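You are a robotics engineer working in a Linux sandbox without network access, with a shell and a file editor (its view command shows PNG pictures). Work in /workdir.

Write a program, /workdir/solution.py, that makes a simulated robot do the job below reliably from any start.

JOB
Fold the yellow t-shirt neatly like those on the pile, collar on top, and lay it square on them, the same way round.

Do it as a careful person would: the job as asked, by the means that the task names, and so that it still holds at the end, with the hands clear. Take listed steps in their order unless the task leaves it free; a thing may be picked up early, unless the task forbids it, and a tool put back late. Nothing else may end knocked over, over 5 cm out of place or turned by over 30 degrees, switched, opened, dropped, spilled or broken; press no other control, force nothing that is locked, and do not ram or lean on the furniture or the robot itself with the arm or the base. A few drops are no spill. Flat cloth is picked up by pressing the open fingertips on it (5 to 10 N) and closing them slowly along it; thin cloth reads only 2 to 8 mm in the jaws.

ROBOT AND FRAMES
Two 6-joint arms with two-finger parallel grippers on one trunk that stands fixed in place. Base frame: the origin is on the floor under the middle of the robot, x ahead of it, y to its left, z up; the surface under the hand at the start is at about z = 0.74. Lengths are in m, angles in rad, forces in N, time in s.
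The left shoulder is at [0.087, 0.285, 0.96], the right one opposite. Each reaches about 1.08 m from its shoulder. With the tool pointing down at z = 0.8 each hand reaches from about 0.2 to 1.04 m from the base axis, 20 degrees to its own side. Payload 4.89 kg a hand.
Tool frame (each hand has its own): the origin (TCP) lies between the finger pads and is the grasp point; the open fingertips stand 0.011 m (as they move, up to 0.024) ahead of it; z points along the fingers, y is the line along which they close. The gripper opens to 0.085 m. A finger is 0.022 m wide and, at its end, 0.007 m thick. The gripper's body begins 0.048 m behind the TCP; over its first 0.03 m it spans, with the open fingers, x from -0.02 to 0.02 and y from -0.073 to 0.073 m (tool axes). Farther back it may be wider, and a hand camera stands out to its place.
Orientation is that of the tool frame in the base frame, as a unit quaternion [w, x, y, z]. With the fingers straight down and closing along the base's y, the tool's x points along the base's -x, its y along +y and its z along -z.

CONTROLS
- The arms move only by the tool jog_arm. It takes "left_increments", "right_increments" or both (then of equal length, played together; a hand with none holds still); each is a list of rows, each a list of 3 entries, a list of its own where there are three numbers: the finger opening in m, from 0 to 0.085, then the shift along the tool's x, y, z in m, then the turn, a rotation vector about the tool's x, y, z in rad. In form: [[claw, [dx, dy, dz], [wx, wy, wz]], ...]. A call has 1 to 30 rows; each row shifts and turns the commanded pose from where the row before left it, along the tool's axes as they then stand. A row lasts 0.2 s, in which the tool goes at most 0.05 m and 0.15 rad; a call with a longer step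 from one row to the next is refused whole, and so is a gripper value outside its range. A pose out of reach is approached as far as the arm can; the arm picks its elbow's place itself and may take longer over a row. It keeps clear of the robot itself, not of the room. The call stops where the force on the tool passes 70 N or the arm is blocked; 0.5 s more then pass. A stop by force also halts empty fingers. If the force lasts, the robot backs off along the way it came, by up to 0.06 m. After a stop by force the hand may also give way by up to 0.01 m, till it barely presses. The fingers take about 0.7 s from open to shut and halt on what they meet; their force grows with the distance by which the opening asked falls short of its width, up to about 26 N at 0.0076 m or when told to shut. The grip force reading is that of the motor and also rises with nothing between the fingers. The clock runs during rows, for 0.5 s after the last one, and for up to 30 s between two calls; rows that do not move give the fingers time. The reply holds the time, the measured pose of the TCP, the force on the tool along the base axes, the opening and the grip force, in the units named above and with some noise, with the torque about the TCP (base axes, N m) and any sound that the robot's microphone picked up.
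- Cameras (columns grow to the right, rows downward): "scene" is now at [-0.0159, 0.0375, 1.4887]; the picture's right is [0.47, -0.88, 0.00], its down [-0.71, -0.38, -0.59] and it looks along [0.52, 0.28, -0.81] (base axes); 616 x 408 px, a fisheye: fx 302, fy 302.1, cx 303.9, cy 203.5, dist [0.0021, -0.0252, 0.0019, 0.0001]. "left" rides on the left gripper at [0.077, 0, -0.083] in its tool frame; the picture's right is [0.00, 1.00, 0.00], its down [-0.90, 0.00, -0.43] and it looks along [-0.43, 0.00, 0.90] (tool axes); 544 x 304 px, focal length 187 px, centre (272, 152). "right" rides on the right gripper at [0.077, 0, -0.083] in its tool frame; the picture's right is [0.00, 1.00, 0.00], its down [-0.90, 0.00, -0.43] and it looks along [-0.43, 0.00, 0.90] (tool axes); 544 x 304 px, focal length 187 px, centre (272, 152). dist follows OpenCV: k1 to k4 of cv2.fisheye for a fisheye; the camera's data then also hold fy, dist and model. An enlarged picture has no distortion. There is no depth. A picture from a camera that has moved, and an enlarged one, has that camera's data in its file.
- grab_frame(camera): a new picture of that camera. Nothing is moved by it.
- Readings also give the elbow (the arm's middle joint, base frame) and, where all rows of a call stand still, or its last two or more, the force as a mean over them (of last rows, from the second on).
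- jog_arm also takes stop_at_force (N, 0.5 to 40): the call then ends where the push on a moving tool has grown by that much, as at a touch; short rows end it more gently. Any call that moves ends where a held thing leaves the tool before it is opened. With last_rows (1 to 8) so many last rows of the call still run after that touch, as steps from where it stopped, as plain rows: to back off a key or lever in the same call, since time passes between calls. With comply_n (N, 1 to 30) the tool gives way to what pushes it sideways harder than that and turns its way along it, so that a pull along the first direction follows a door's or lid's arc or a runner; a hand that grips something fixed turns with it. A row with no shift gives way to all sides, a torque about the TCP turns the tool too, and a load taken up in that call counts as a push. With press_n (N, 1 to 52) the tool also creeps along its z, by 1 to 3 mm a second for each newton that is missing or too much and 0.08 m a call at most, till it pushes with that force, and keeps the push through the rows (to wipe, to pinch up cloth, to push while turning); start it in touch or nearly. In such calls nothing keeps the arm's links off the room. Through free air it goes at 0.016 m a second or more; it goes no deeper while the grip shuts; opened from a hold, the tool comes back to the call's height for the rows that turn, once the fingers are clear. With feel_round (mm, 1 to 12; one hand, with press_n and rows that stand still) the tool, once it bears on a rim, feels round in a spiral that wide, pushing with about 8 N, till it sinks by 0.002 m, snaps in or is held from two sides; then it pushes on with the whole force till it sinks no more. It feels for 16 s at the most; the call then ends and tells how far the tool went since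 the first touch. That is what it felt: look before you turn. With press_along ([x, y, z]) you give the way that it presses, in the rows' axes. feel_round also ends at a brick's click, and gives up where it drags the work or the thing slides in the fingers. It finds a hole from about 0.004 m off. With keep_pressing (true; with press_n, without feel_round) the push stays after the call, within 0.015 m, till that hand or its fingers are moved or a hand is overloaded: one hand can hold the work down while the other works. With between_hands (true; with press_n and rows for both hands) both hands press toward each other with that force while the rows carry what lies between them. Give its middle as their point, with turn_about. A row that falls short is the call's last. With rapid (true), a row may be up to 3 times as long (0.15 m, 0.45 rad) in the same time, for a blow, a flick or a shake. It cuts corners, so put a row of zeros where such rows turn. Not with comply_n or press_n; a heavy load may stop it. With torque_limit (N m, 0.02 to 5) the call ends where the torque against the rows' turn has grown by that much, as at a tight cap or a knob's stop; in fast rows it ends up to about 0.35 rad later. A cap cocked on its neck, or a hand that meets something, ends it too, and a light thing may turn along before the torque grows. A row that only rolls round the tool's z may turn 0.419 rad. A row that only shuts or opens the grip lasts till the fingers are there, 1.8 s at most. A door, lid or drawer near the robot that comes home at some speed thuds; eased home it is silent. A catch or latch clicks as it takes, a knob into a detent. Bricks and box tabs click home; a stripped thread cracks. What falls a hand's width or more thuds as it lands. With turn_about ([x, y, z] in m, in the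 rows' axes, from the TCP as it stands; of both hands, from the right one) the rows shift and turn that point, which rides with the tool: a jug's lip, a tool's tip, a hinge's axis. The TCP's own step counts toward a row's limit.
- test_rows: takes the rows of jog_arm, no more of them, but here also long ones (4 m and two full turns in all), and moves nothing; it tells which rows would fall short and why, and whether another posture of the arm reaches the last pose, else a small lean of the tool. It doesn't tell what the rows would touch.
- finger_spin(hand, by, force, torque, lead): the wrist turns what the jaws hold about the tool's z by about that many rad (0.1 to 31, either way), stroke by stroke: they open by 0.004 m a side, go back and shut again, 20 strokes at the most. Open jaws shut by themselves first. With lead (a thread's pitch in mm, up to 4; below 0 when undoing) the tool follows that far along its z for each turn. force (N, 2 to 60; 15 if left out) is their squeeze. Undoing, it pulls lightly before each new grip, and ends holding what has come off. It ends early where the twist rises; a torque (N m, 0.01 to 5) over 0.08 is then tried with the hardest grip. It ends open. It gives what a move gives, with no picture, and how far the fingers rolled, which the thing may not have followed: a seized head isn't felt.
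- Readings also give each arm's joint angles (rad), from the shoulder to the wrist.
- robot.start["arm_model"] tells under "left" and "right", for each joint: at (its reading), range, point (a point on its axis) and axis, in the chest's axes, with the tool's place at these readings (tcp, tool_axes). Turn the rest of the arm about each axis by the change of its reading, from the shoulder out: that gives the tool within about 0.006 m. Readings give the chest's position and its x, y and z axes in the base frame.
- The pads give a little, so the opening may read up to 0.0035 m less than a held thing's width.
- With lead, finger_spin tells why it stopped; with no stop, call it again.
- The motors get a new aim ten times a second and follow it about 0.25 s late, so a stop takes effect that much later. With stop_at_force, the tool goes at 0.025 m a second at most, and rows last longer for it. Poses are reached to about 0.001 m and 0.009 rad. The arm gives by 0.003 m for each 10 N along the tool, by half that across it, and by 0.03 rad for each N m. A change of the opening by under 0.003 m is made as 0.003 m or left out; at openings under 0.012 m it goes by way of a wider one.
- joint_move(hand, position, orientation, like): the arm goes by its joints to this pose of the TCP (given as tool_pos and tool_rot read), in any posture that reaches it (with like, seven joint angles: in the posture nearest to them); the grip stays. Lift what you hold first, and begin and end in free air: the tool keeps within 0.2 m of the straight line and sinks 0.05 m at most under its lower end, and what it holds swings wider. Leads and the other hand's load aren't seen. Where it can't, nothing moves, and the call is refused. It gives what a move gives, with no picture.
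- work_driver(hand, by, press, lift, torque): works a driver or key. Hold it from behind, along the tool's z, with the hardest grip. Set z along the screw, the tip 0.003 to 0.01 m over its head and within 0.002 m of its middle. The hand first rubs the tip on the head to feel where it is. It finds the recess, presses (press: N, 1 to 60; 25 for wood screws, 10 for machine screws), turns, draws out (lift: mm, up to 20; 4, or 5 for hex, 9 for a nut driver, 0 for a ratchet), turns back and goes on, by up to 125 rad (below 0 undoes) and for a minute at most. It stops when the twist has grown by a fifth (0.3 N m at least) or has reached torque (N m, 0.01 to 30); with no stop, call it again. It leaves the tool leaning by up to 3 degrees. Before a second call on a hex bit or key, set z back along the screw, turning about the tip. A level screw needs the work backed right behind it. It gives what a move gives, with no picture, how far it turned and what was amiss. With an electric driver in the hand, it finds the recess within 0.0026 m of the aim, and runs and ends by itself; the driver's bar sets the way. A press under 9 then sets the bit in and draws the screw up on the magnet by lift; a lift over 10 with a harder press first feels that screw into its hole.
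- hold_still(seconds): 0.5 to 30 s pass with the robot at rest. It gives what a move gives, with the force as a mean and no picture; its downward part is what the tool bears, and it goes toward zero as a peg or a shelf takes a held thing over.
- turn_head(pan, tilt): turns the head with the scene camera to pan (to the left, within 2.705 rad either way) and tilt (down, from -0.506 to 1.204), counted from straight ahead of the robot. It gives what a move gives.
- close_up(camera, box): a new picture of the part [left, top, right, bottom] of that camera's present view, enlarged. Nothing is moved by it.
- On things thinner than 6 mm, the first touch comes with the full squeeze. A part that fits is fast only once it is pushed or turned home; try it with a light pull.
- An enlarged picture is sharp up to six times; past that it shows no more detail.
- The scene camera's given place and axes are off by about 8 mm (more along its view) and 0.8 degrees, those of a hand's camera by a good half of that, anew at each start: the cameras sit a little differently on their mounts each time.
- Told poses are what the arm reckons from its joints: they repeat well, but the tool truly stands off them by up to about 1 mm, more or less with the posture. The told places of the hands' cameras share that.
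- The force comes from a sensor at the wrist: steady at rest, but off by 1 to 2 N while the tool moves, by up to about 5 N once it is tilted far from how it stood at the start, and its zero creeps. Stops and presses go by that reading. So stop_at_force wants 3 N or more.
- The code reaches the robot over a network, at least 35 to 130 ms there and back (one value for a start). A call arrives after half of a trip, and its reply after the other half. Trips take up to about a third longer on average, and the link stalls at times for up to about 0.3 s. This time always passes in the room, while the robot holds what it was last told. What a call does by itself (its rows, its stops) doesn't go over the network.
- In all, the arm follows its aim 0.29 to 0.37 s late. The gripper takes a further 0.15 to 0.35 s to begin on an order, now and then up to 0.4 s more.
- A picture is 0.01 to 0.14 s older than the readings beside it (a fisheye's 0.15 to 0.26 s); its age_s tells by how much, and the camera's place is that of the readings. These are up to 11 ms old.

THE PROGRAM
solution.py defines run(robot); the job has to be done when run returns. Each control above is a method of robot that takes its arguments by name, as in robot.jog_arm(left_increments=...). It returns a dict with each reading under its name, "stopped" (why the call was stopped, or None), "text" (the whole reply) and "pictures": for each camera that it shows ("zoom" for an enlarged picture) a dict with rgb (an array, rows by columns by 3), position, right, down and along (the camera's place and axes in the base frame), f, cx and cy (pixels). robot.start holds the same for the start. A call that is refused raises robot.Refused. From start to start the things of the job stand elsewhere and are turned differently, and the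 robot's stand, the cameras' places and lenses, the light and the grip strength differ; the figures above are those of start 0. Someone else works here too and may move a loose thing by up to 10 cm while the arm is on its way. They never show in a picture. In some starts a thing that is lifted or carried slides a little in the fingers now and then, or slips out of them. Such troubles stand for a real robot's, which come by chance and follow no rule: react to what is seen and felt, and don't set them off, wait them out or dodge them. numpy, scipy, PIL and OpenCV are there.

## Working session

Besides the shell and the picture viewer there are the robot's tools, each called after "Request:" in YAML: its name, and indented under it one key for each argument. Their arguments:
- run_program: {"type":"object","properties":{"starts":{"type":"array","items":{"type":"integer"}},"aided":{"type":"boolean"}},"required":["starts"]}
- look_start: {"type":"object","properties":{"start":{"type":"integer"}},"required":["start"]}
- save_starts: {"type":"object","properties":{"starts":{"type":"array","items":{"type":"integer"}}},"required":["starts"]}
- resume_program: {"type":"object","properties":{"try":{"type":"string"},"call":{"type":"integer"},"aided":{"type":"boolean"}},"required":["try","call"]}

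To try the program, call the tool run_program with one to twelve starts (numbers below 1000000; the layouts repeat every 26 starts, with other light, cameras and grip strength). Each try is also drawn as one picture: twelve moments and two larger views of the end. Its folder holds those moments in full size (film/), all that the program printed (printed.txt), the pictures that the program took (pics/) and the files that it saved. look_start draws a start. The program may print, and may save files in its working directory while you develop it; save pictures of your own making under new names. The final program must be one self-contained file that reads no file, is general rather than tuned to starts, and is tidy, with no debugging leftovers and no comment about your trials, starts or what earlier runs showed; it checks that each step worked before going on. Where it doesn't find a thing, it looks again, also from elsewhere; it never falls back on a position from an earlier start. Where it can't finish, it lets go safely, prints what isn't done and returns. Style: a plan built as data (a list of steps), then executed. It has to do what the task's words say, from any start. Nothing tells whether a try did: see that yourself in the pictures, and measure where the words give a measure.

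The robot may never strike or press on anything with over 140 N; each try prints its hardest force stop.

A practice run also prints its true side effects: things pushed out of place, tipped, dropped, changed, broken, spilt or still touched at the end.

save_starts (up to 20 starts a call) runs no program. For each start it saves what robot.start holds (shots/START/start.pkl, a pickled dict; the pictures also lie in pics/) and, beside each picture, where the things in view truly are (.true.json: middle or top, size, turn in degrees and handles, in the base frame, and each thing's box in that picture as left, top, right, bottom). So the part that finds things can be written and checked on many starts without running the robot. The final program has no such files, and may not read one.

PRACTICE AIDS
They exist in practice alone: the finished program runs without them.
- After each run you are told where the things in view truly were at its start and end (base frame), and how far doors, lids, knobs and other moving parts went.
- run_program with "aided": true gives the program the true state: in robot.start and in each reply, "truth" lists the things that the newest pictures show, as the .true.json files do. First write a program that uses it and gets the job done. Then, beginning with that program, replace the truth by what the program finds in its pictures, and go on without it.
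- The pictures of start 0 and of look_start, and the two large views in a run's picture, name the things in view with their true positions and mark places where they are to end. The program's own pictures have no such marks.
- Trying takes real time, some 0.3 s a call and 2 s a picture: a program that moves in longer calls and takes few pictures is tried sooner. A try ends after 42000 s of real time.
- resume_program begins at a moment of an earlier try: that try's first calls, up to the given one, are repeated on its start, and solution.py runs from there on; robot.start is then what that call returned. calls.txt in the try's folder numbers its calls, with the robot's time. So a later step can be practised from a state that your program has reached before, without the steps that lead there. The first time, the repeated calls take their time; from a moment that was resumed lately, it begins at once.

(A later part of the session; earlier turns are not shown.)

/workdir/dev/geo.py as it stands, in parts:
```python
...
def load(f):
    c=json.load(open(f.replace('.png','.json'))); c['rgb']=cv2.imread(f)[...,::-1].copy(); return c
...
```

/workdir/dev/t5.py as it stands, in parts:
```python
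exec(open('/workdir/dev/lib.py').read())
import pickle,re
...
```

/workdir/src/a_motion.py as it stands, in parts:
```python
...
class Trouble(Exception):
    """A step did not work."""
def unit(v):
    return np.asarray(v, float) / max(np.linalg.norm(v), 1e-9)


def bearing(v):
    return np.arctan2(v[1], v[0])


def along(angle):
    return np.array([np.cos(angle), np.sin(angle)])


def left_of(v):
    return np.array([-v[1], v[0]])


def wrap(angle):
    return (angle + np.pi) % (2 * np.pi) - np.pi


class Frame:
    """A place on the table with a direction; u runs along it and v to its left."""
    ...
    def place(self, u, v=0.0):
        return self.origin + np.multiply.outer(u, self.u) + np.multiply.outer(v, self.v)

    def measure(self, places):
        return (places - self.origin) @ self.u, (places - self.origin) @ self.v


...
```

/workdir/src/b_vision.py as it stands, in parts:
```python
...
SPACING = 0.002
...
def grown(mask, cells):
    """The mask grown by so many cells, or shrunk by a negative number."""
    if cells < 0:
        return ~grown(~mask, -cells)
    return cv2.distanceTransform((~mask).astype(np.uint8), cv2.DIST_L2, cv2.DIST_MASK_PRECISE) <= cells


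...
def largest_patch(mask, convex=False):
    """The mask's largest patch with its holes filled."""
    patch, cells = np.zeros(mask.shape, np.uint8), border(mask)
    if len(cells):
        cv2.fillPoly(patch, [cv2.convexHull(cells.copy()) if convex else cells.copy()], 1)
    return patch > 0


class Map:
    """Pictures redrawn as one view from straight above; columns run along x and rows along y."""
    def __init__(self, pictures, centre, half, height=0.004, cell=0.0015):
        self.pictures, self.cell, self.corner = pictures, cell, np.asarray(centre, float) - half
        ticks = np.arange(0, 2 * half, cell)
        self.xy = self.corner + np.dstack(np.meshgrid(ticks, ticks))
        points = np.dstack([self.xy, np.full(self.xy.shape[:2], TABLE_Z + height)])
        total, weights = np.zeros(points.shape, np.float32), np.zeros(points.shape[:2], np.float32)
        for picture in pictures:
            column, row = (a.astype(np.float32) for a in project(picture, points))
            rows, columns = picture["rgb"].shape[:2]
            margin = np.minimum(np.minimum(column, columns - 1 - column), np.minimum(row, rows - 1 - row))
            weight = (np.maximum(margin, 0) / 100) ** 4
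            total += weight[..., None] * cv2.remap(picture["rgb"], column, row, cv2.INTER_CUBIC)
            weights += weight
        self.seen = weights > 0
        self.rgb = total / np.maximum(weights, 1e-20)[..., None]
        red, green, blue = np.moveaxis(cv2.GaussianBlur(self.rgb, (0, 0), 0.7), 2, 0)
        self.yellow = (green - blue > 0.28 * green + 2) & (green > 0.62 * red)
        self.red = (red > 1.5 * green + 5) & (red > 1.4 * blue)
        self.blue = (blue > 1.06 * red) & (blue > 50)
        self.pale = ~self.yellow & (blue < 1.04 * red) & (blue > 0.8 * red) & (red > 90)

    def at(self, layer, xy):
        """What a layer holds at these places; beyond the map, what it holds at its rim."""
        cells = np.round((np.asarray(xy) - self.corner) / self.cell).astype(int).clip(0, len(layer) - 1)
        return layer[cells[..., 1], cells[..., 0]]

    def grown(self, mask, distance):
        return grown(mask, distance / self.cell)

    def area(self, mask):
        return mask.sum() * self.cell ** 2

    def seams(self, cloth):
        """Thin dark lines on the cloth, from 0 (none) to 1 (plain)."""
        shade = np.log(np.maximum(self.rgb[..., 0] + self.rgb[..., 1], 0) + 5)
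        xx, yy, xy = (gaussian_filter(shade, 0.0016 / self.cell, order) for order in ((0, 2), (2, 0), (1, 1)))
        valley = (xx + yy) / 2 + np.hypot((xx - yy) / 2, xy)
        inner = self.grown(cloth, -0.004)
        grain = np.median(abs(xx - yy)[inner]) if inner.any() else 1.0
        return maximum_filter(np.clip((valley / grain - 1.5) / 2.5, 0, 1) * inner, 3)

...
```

View /workdir/dev/v.png

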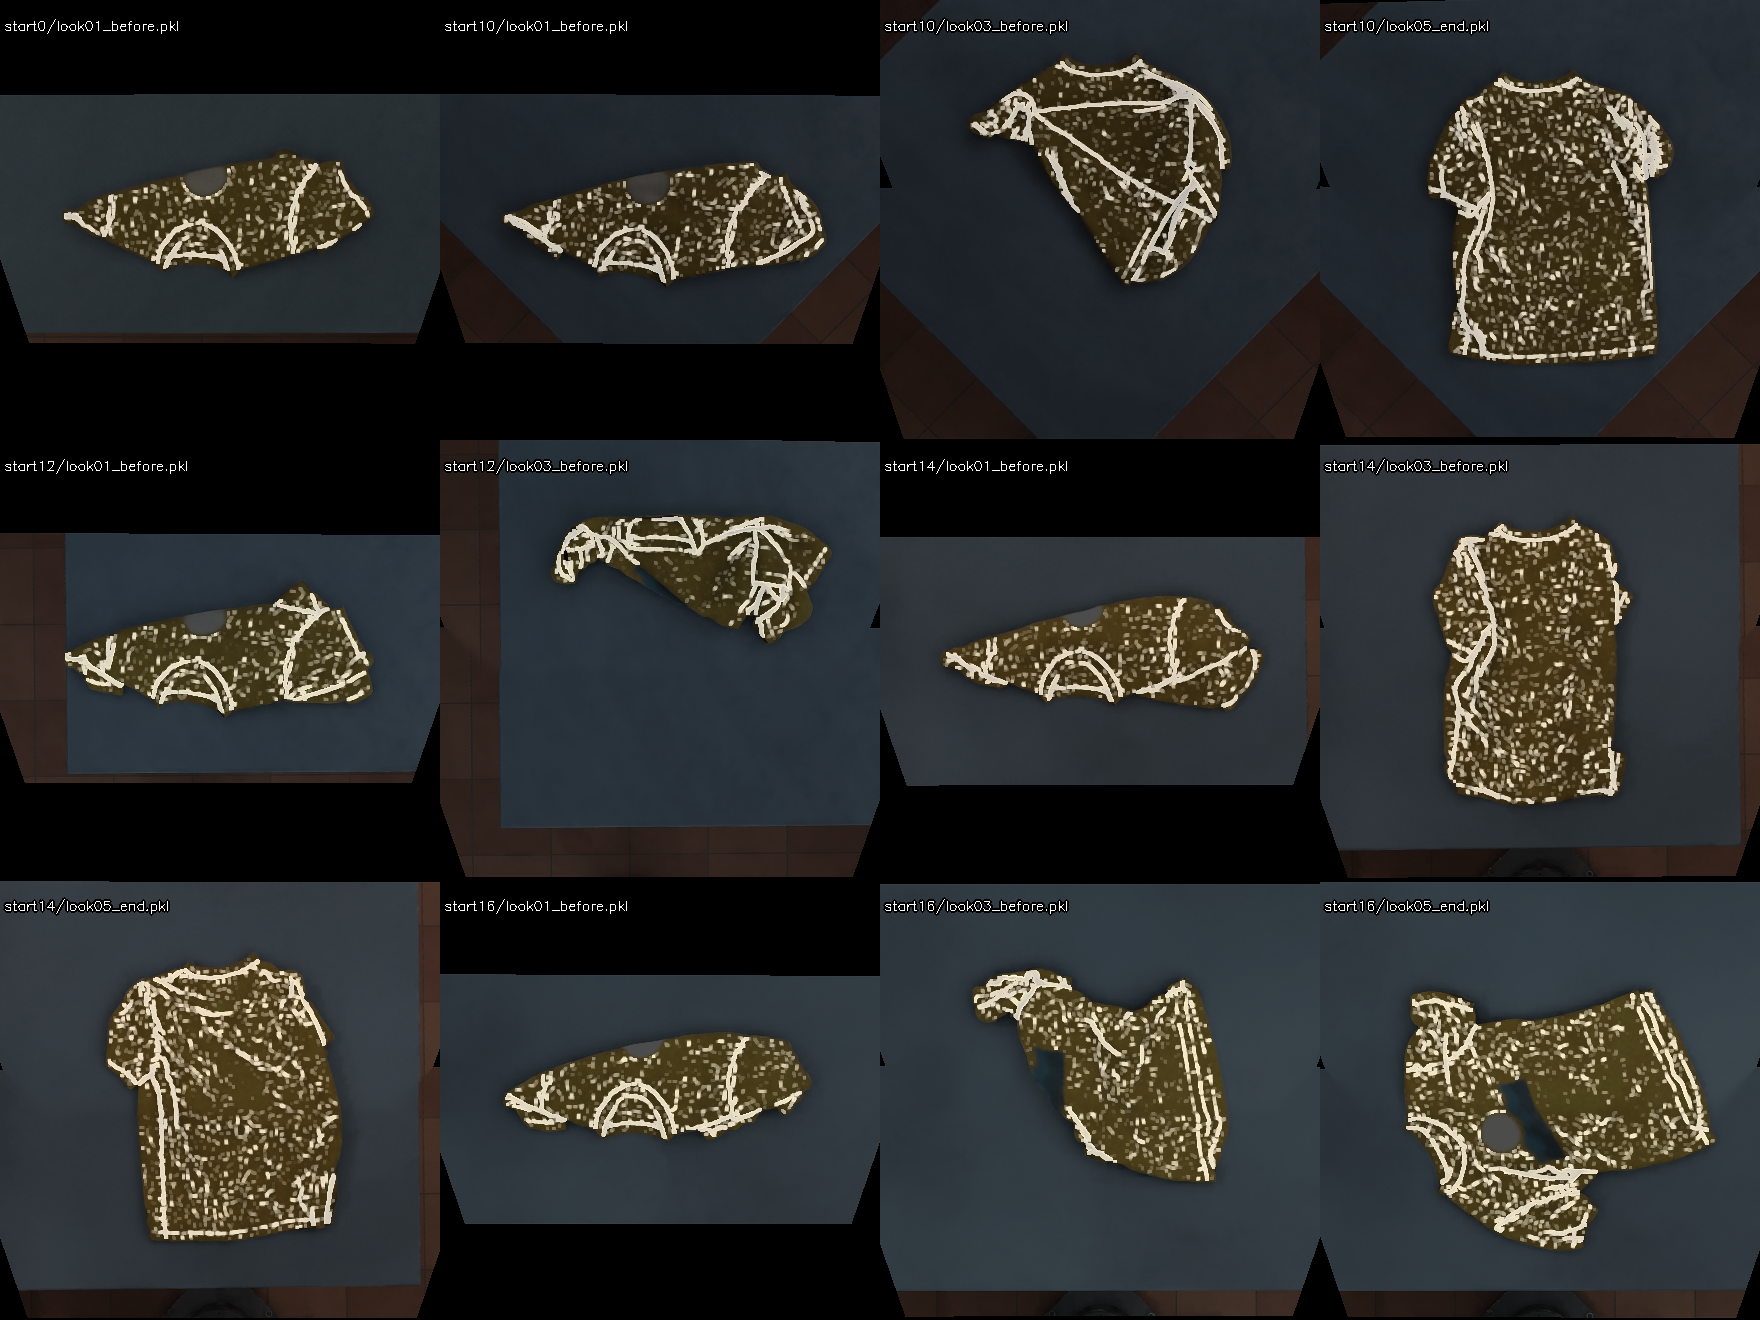

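```bash
cd /workdir; python - <<'E'
s=open('src/b_vision.py').read()
s=s.replace("np.clip((valley / grain - 1.5) / 2.5, 0, 1)","np.clip((valley / grain - 2.5) / 2.5, 0, 1)")
open('src/b_vision.py','w').write(s)
E
cat > src/c_shirt.py <<'E'


# ---------------------------------------------------------------- the shirt and the pile

LENGTH, HALF_WIDTH = 0.44, 0.157
# The top edge from a neck point to the sleeve's end: run along it, drop, distance from the middle.
TOP_EDGE = np.array([[0.0, 0.0, 0.052], [0.105, 0.045, 0.147], [0.22, 0.115, 0.237]])


def neckline(view, seams, frame, half_width, depths):
    """How plainly the two arcs of a front neckline show below the frame's origin, from 0 to 1."""
    sweep = np.linspace(-0.9, 0.9, 41)
    best = 0.0
    for depth, skew, power in itertools.product(depths, np.linspace(-0.012, 0.012, 7), (2, 2.6)):
        sag = 1 - abs(sweep) ** power
        arcs = [frame.place(-(depth + rib) * sag, (half_width + 0.8 * rib) * sweep + skew * sag) for rib in (0, 0.015)]
        best = max(best, view.at(seams, np.vstack(arcs)).mean())
    return best


def straight_line(x, y):
    """Slope and offset of the line that most of these points follow."""
    first, second = np.triu_indices(len(x), max(len(x) // 4, 1))
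    slope = np.median((y[second] - y[first]) / (x[second] - x[first]))
    return slope, np.median(y - slope * x)


class Collar:
    """A hollow of the outline between two corners, and how much it looks like the collar."""

    def __init__(self, shirt, right, left):
        view, outline = shirt.view, shirt.outline
        self.ends = {1: left, -1: right}
        chord = outline[left] - outline[right]
        width = np.linalg.norm(chord)
        self.frame = Frame((outline[left] + outline[right]) / 2, -left_of(chord))
        steps = (left - right) % len(outline)
        middle = (right + np.arange(steps // 6, steps - steps // 6)) % len(outline)
        rib = max(view.at(shirt.seams, outline[middle] - depth * shirt.normals[middle]).mean()
                  for depth in np.arange(0.009, 0.0175, 0.001))
        self.likeness = rib - 20 * max(0, abs(width - 0.102) - 0.008)
        u, v = self.frame.measure(view.xy)
        chest = view.pale & view.grown(shirt.mask, 0.01) & (abs(u + 0.135) < 0.05) & (abs(v) < 0.05)
        self.face_up = (view.area(view.grown(chest, -0.004)) > 0.0003
                        or neckline(view, shirt.seams, self.frame, width / 2, np.arange(0.04, 0.075, 0.003)) > 0.55)


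class Shirt:
    """The shirt as one view from above shows it."""

    def __init__(self, view, mask):
        self.view, self.mask, self.area = view, mask, view.area(mask)
        self.cells = view.xy[mask]
        self.middle = self.cells.mean(0)
        self.seams = view.seams(mask & view.yellow)
        self.outline = view.outline(mask)
        tangents = np.roll(self.outline, -5, 0) - np.roll(self.outline, 5, 0)
        self.normals = -left_of(tangents.T).T / np.maximum(np.linalg.norm(tangents, axis=1), 1e-9)[:, None]

    def flaps(self):
        """What sticks out of the shirt, as tip and outward direction, the largest first."""
        view = self.view
        bulk = view.grown(view.grown(self.mask, -0.04), 0.04)
        if not bulk.any():
            bulk = view.grown(self.mask, -0.015)
        reach = cv2.distanceTransform((~bulk).astype(np.uint8), cv2.DIST_L2, 5) * view.cell
        count, labels = cv2.connectedComponents((self.mask & (reach > 0.003)).astype(np.uint8))
        found = []
        for label in range(1, count):
            flap = labels == label
            tip = view.xy[flap & (reach > reach[flap].max() - 0.003)].mean(0)
            near = self.cells[np.linalg.norm(self.cells - tip, axis=1) < 0.05]
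            found.append((reach[flap].sum(), tip, unit(tip - near.mean(0))))
        return [(tip, outward) for _, tip, outward in sorted(found, key=lambda flap: -flap[0])]

    def hollows(self):
        """Pairs of outline indices: two corners, a collar's width apart, with a hollow between them."""
        outline, count = self.outline, len(self.outline)
        before, after = outline - np.roll(outline, 5, 0), np.roll(outline, -5, 0) - outline
        bend = wrap(bearing(after.T) - bearing(before.T))
        corners = np.flatnonzero((bend > 0.3) & (bend == maximum_filter1d(bend, 9, mode="wrap")))
        for first, second in itertools.permutations(corners, 2):
            steps, chord = (second - first) % count, outline[second] - outline[first]
            width = np.linalg.norm(chord)
            if 0.08 < width < 0.125 and steps * SPACING < 1.5 * width:
                depth = (outline[(first + np.arange(steps)) % count] - outline[first]) @ left_of(chord / width)
                if depth.min() > -0.002 and 0.004 < depth.max() < 0.04:
                    yield first, second

    def collar(self):
        """The collar, if it lies free at the outline."""
        best = max((Collar(self, *ends) for ends in self.hollows()), key=lambda c: c.likeness, default=None)
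        return best if best and best.likeness > 0.75 else None

    def edge_pinch(self, index, inset):
        """The place a little inside the outline at this index, and the outward direction there."""
        index %= len(self.outline)
        return self.outline[index] - inset * self.normals[index], self.normals[index]

    def extent(self, frame, side, stations, band=0.005):
        """How far the cloth reaches to one side of the frame's axis at each station along it."""
        u, v = frame.measure(self.cells)
        return np.array([np.max(side * v[abs(u - station) < band], initial=-1.0) for station in stations])

    def side_edge(self, frame, side, stations):
        """The straight line that one side mostly follows, as slope and offset in the frame."""
        return straight_line(stations, side * self.extent(frame, side, stations))


class Spread:
    """How nearly the shirt lies like a flat one, seen from its collar."""

    def __init__(self, shirt, collar):
        u, v = collar.frame.measure(shirt.outline)
        corners = [shirt.outline[np.argmax(side * v - u)] for side in (1, -1)]
        hem, across = np.mean(corners, 0), corners[0] - corners[1]
        self.frame = frame = Frame(hem, collar.frame.origin - hem)
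        self.length = np.linalg.norm(collar.frame.origin - hem)
        self.hem_width = np.linalg.norm(across)
        self.skew = abs(unit(across) @ frame.u)
        self.tilt = abs(collar.frame.v @ frame.u)
        self.body = {side: shirt.extent(frame, side, np.arange(0.03, 0.24, 0.01)).min() for side in (1, -1)}
        self.sleeve = {side: shirt.extent(frame, side, np.arange(0.26, 0.39, 0.01)).max() for side in (1, -1)}
        ends = Frame(hem, frame.v)
        self.shoulder = {side: self.length - shirt.extent(ends, -1, [0.105 * side])[0] for side in (1, -1)}
        u, v = frame.measure(shirt.view.xy)
        panel = (abs(v) < 0.085) & (u > 0.04) & (u < self.length - 0.05)
        self.creases = np.mean(shirt.seams[panel] > 0.9) if panel.any() else 1.0
        self.hanging_free = self.length > 0.39 and self.hem_width > 0.2 and self.skew < 0.3 and shirt.area > 0.09

    def flaw(self):
        """The worst departure from lying flat; up to 1 is good enough to fold."""
        return max((LENGTH - self.length) / 0.025, (self.length - LENGTH) / 0.035,
                   (2 * HALF_WIDTH - self.hem_width) / 0.035, self.skew / 0.1, self.tilt / 0.15,
                   (HALF_WIDTH - min(self.body.values())) / 0.025, max(self.shoulder.values()) / 0.045,
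                   self.creases / 0.04)


class Pile:
    """The folded shirt on top of the pile; its frame points from its middle to its collar."""

    def __init__(self, pictures, near, top=None):
        self.top = top or self.height_by_parallax(pictures, near)
        view = Map(pictures[-1:], near, 0.3, self.top - 0.008)
        mask = self.patch(view, near)
        if view.area(mask) < 0.025 or (mask & view.grown(~view.seen, 0.005)).any():
            raise Trouble("the pile is not in full view")
        centre, sides, angle = cv2.minAreaRect(view.outline(mask).astype(np.float32))
        self.width, self.length = sorted(sides)
        axis = along(np.radians(angle + 90 * (sides[1] > sides[0])))
        seams = view.seams(mask)
        self.scores = [max(neckline(view, seams, Frame(centre + (self.length / 2 - setback) * way, way), half_width,
                                    np.arange(0.03, 0.07, 0.003))
                           for setback in (0, 0.008) for half_width in (0.04, 0.045, 0.05)) for way in (axis, -axis)]
        self.frame = Frame(centre, axis if self.scores[0] > self.scores[1] else -axis)
        self.view, self.mask = view, mask

    @staticmethod
    def patch(view, near):
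        red = view.red & view.grown(view.grown(view.blue, 0.16), -0.16) & (np.linalg.norm(view.xy - near, axis=2) < 0.27)
        return largest_patch(view.grown(view.grown(red, -0.006), 0.006))

    def height_by_parallax(self, pictures, near):
        """The height at which the pictures agree best about where the pile is."""
        heights, misfits = np.arange(0.01, 0.12, 0.004), []
        for height in heights:
            first, second = (self.patch(Map([picture], near, 0.3, height, 0.003), near) for picture in pictures)
            misfits.append((first ^ second).sum() / max((first | second).sum(), 1))
        return heights[np.argmin(misfits)] + 0.008
E
cat > dev/t6.py <<'E'
exec(open('/workdir/dev/lib.py').read())
import pickle
for f in sorted(sum([glob.glob(f'runs/{a}/look*.pkl') for a in sys.argv[1:]],[])):
    if 'heap' in f: continue
    pics,c,t=pickle.load(open(f,'rb'))
    v=Map(pics,c,0.33); m=largest_patch(v.yellow); s=Shirt(v,m); neck=np.array(t['neck'][:2])
    L=sorted([round(Collar(s,*e).likeness,2) for e in s.hollows()])[::-1][:2]
    C=s.collar(); o=f'{f[9:-4]:22} A{s.area:.3f} {L}'
    if C:
        S=Spread(s,C); fr=neckline(v,s.seams,C.frame,0.051,np.arange(0.04,0.075,0.003))
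        o+=f' d{np.linalg.norm(C.frame.place(-0.015)-neck):.3f} up{int(C.face_up)} {fr:.2f}'
        if S.hanging_free: o+=f' L{S.length:.3f} W{S.hem_width:.3f} sk{S.skew:.2f} ti{S.tilt:.2f} b{np.array([*S.body.values()])} sl{np.array([*S.sleeve.values()])} sh{np.array([*S.shoulder.values()])} cr{S.creases:.3f} flaw{S.flaw():.2f}'
    print(o.replace('np.float32','').replace('np.float64',''))
E
python dev/t6.py '013*'
```

```text
start0/look01_before   A0.051 [(0.96), (0.07)] d0.004 up1 0.56
start10/look01_before  A0.056 [(0.97)] d0.002 up1 0.67
start10/look03_before  A0.078 [(0.98)] d0.005 up0 0.28
start10/look05_end     A0.128 [(0.98)] d0.008 up0 0.23 L0.421 W0.307 sk0.06 ti0.04 b[0.132 0.155] sl[0.175 0.195] sh[0.033 0.029] cr0.018 flaw1.01
start12/look01_before  A0.054 [(0.98), (0.44)] d0.007 up1 0.59
start12/look03_before  A0.048 [(0.37), (0.34)]
start14/look01_before  A0.054 [(0.97), (0.18)] d0.004 up1 0.73
start14/look03_before  A0.105 [(1.0), (0.66)] d0.007 up0 0.27 L0.408 W0.239 sk0.01 ti0.08 b[0.13  0.111] sl[0.155 0.143] sh[0.022 0.026] cr0.030 flaw2.15
start14/look05_end     A0.120 [(1.0), (0.82)] d0.012 up0 0.26 L0.409 W0.269 sk0.02 ti0.07 b[0.14  0.143] sl[0.185 0.156] sh[0.019 0.024] cr0.015 flaw1.28
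start16/look01_before  A0.051 [(0.99), (0.48)] d0.003 up1 0.75
start16/look03_before  A0.072 [(0.13)]
start16/look05_end     A0.124 [(1.0)] d0.003 up1 0.60 L0.417 W0.245 sk0.05 ti0.13 b[0.108 0.129] sl[0.2   0.239] sh[0.04  0.009] cr0.036 flaw1.98
start19/look01_before  A0.054 [(0.99), (0.27)] d0.001 up1 0.63
start19/look03_before  A0.071 []
start2/look01_before   A0.060 [(0.97)] d0.004 up0 0.19
start2/look03_before   A0.085 [(0.98), (0.13)] d0.004 up0 0.27
start2/look05_end      A0.100 [(0.99)] d0.003 up0 0.35
start21/look01_before  A0.043 [(0.17)]
start4/look01_before   A0.074 []
start5/look01_before   A0.051 [(0.87)] d0.006 up0 0.16
start5/look03_before   A0.129 [(0.99)] d0.008 up0 0.22 L0.425 W0.284 sk0.09 ti0.10 b[0.136 0.146] sl[0.225 0.159] sh[0.017 0.033] cr0.003 flaw0.87
start5/look05_end      A0.142 [(0.97)] d0.007 up0 0.21 L0.427 W0.309 sk0.03 ti0.03 b[0.161 0.152] sl[0.251 0.184] sh[0.02  0.026] cr0.003 flaw0.57
start6/look01_before   A0.055 [(0.96), (-0.17)] d0.007 up1 0.77
start6/look03_before   A0.103 [(1.0), (0.48)] d0.005 up0 0.19
start6/look05_end      A0.135 [(0.99)] d0.007 up0 0.30 L0.425 W0.301 sk0.02 ti0.04 b[0.159 0.152] sl[0.215 0.165] sh[0.021 0.036] cr0.007 flaw0.81
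start8/look01_before   A0.051 [(0.99)] d0.015 up1 0.81
start8/look03_before   A0.058 []
```

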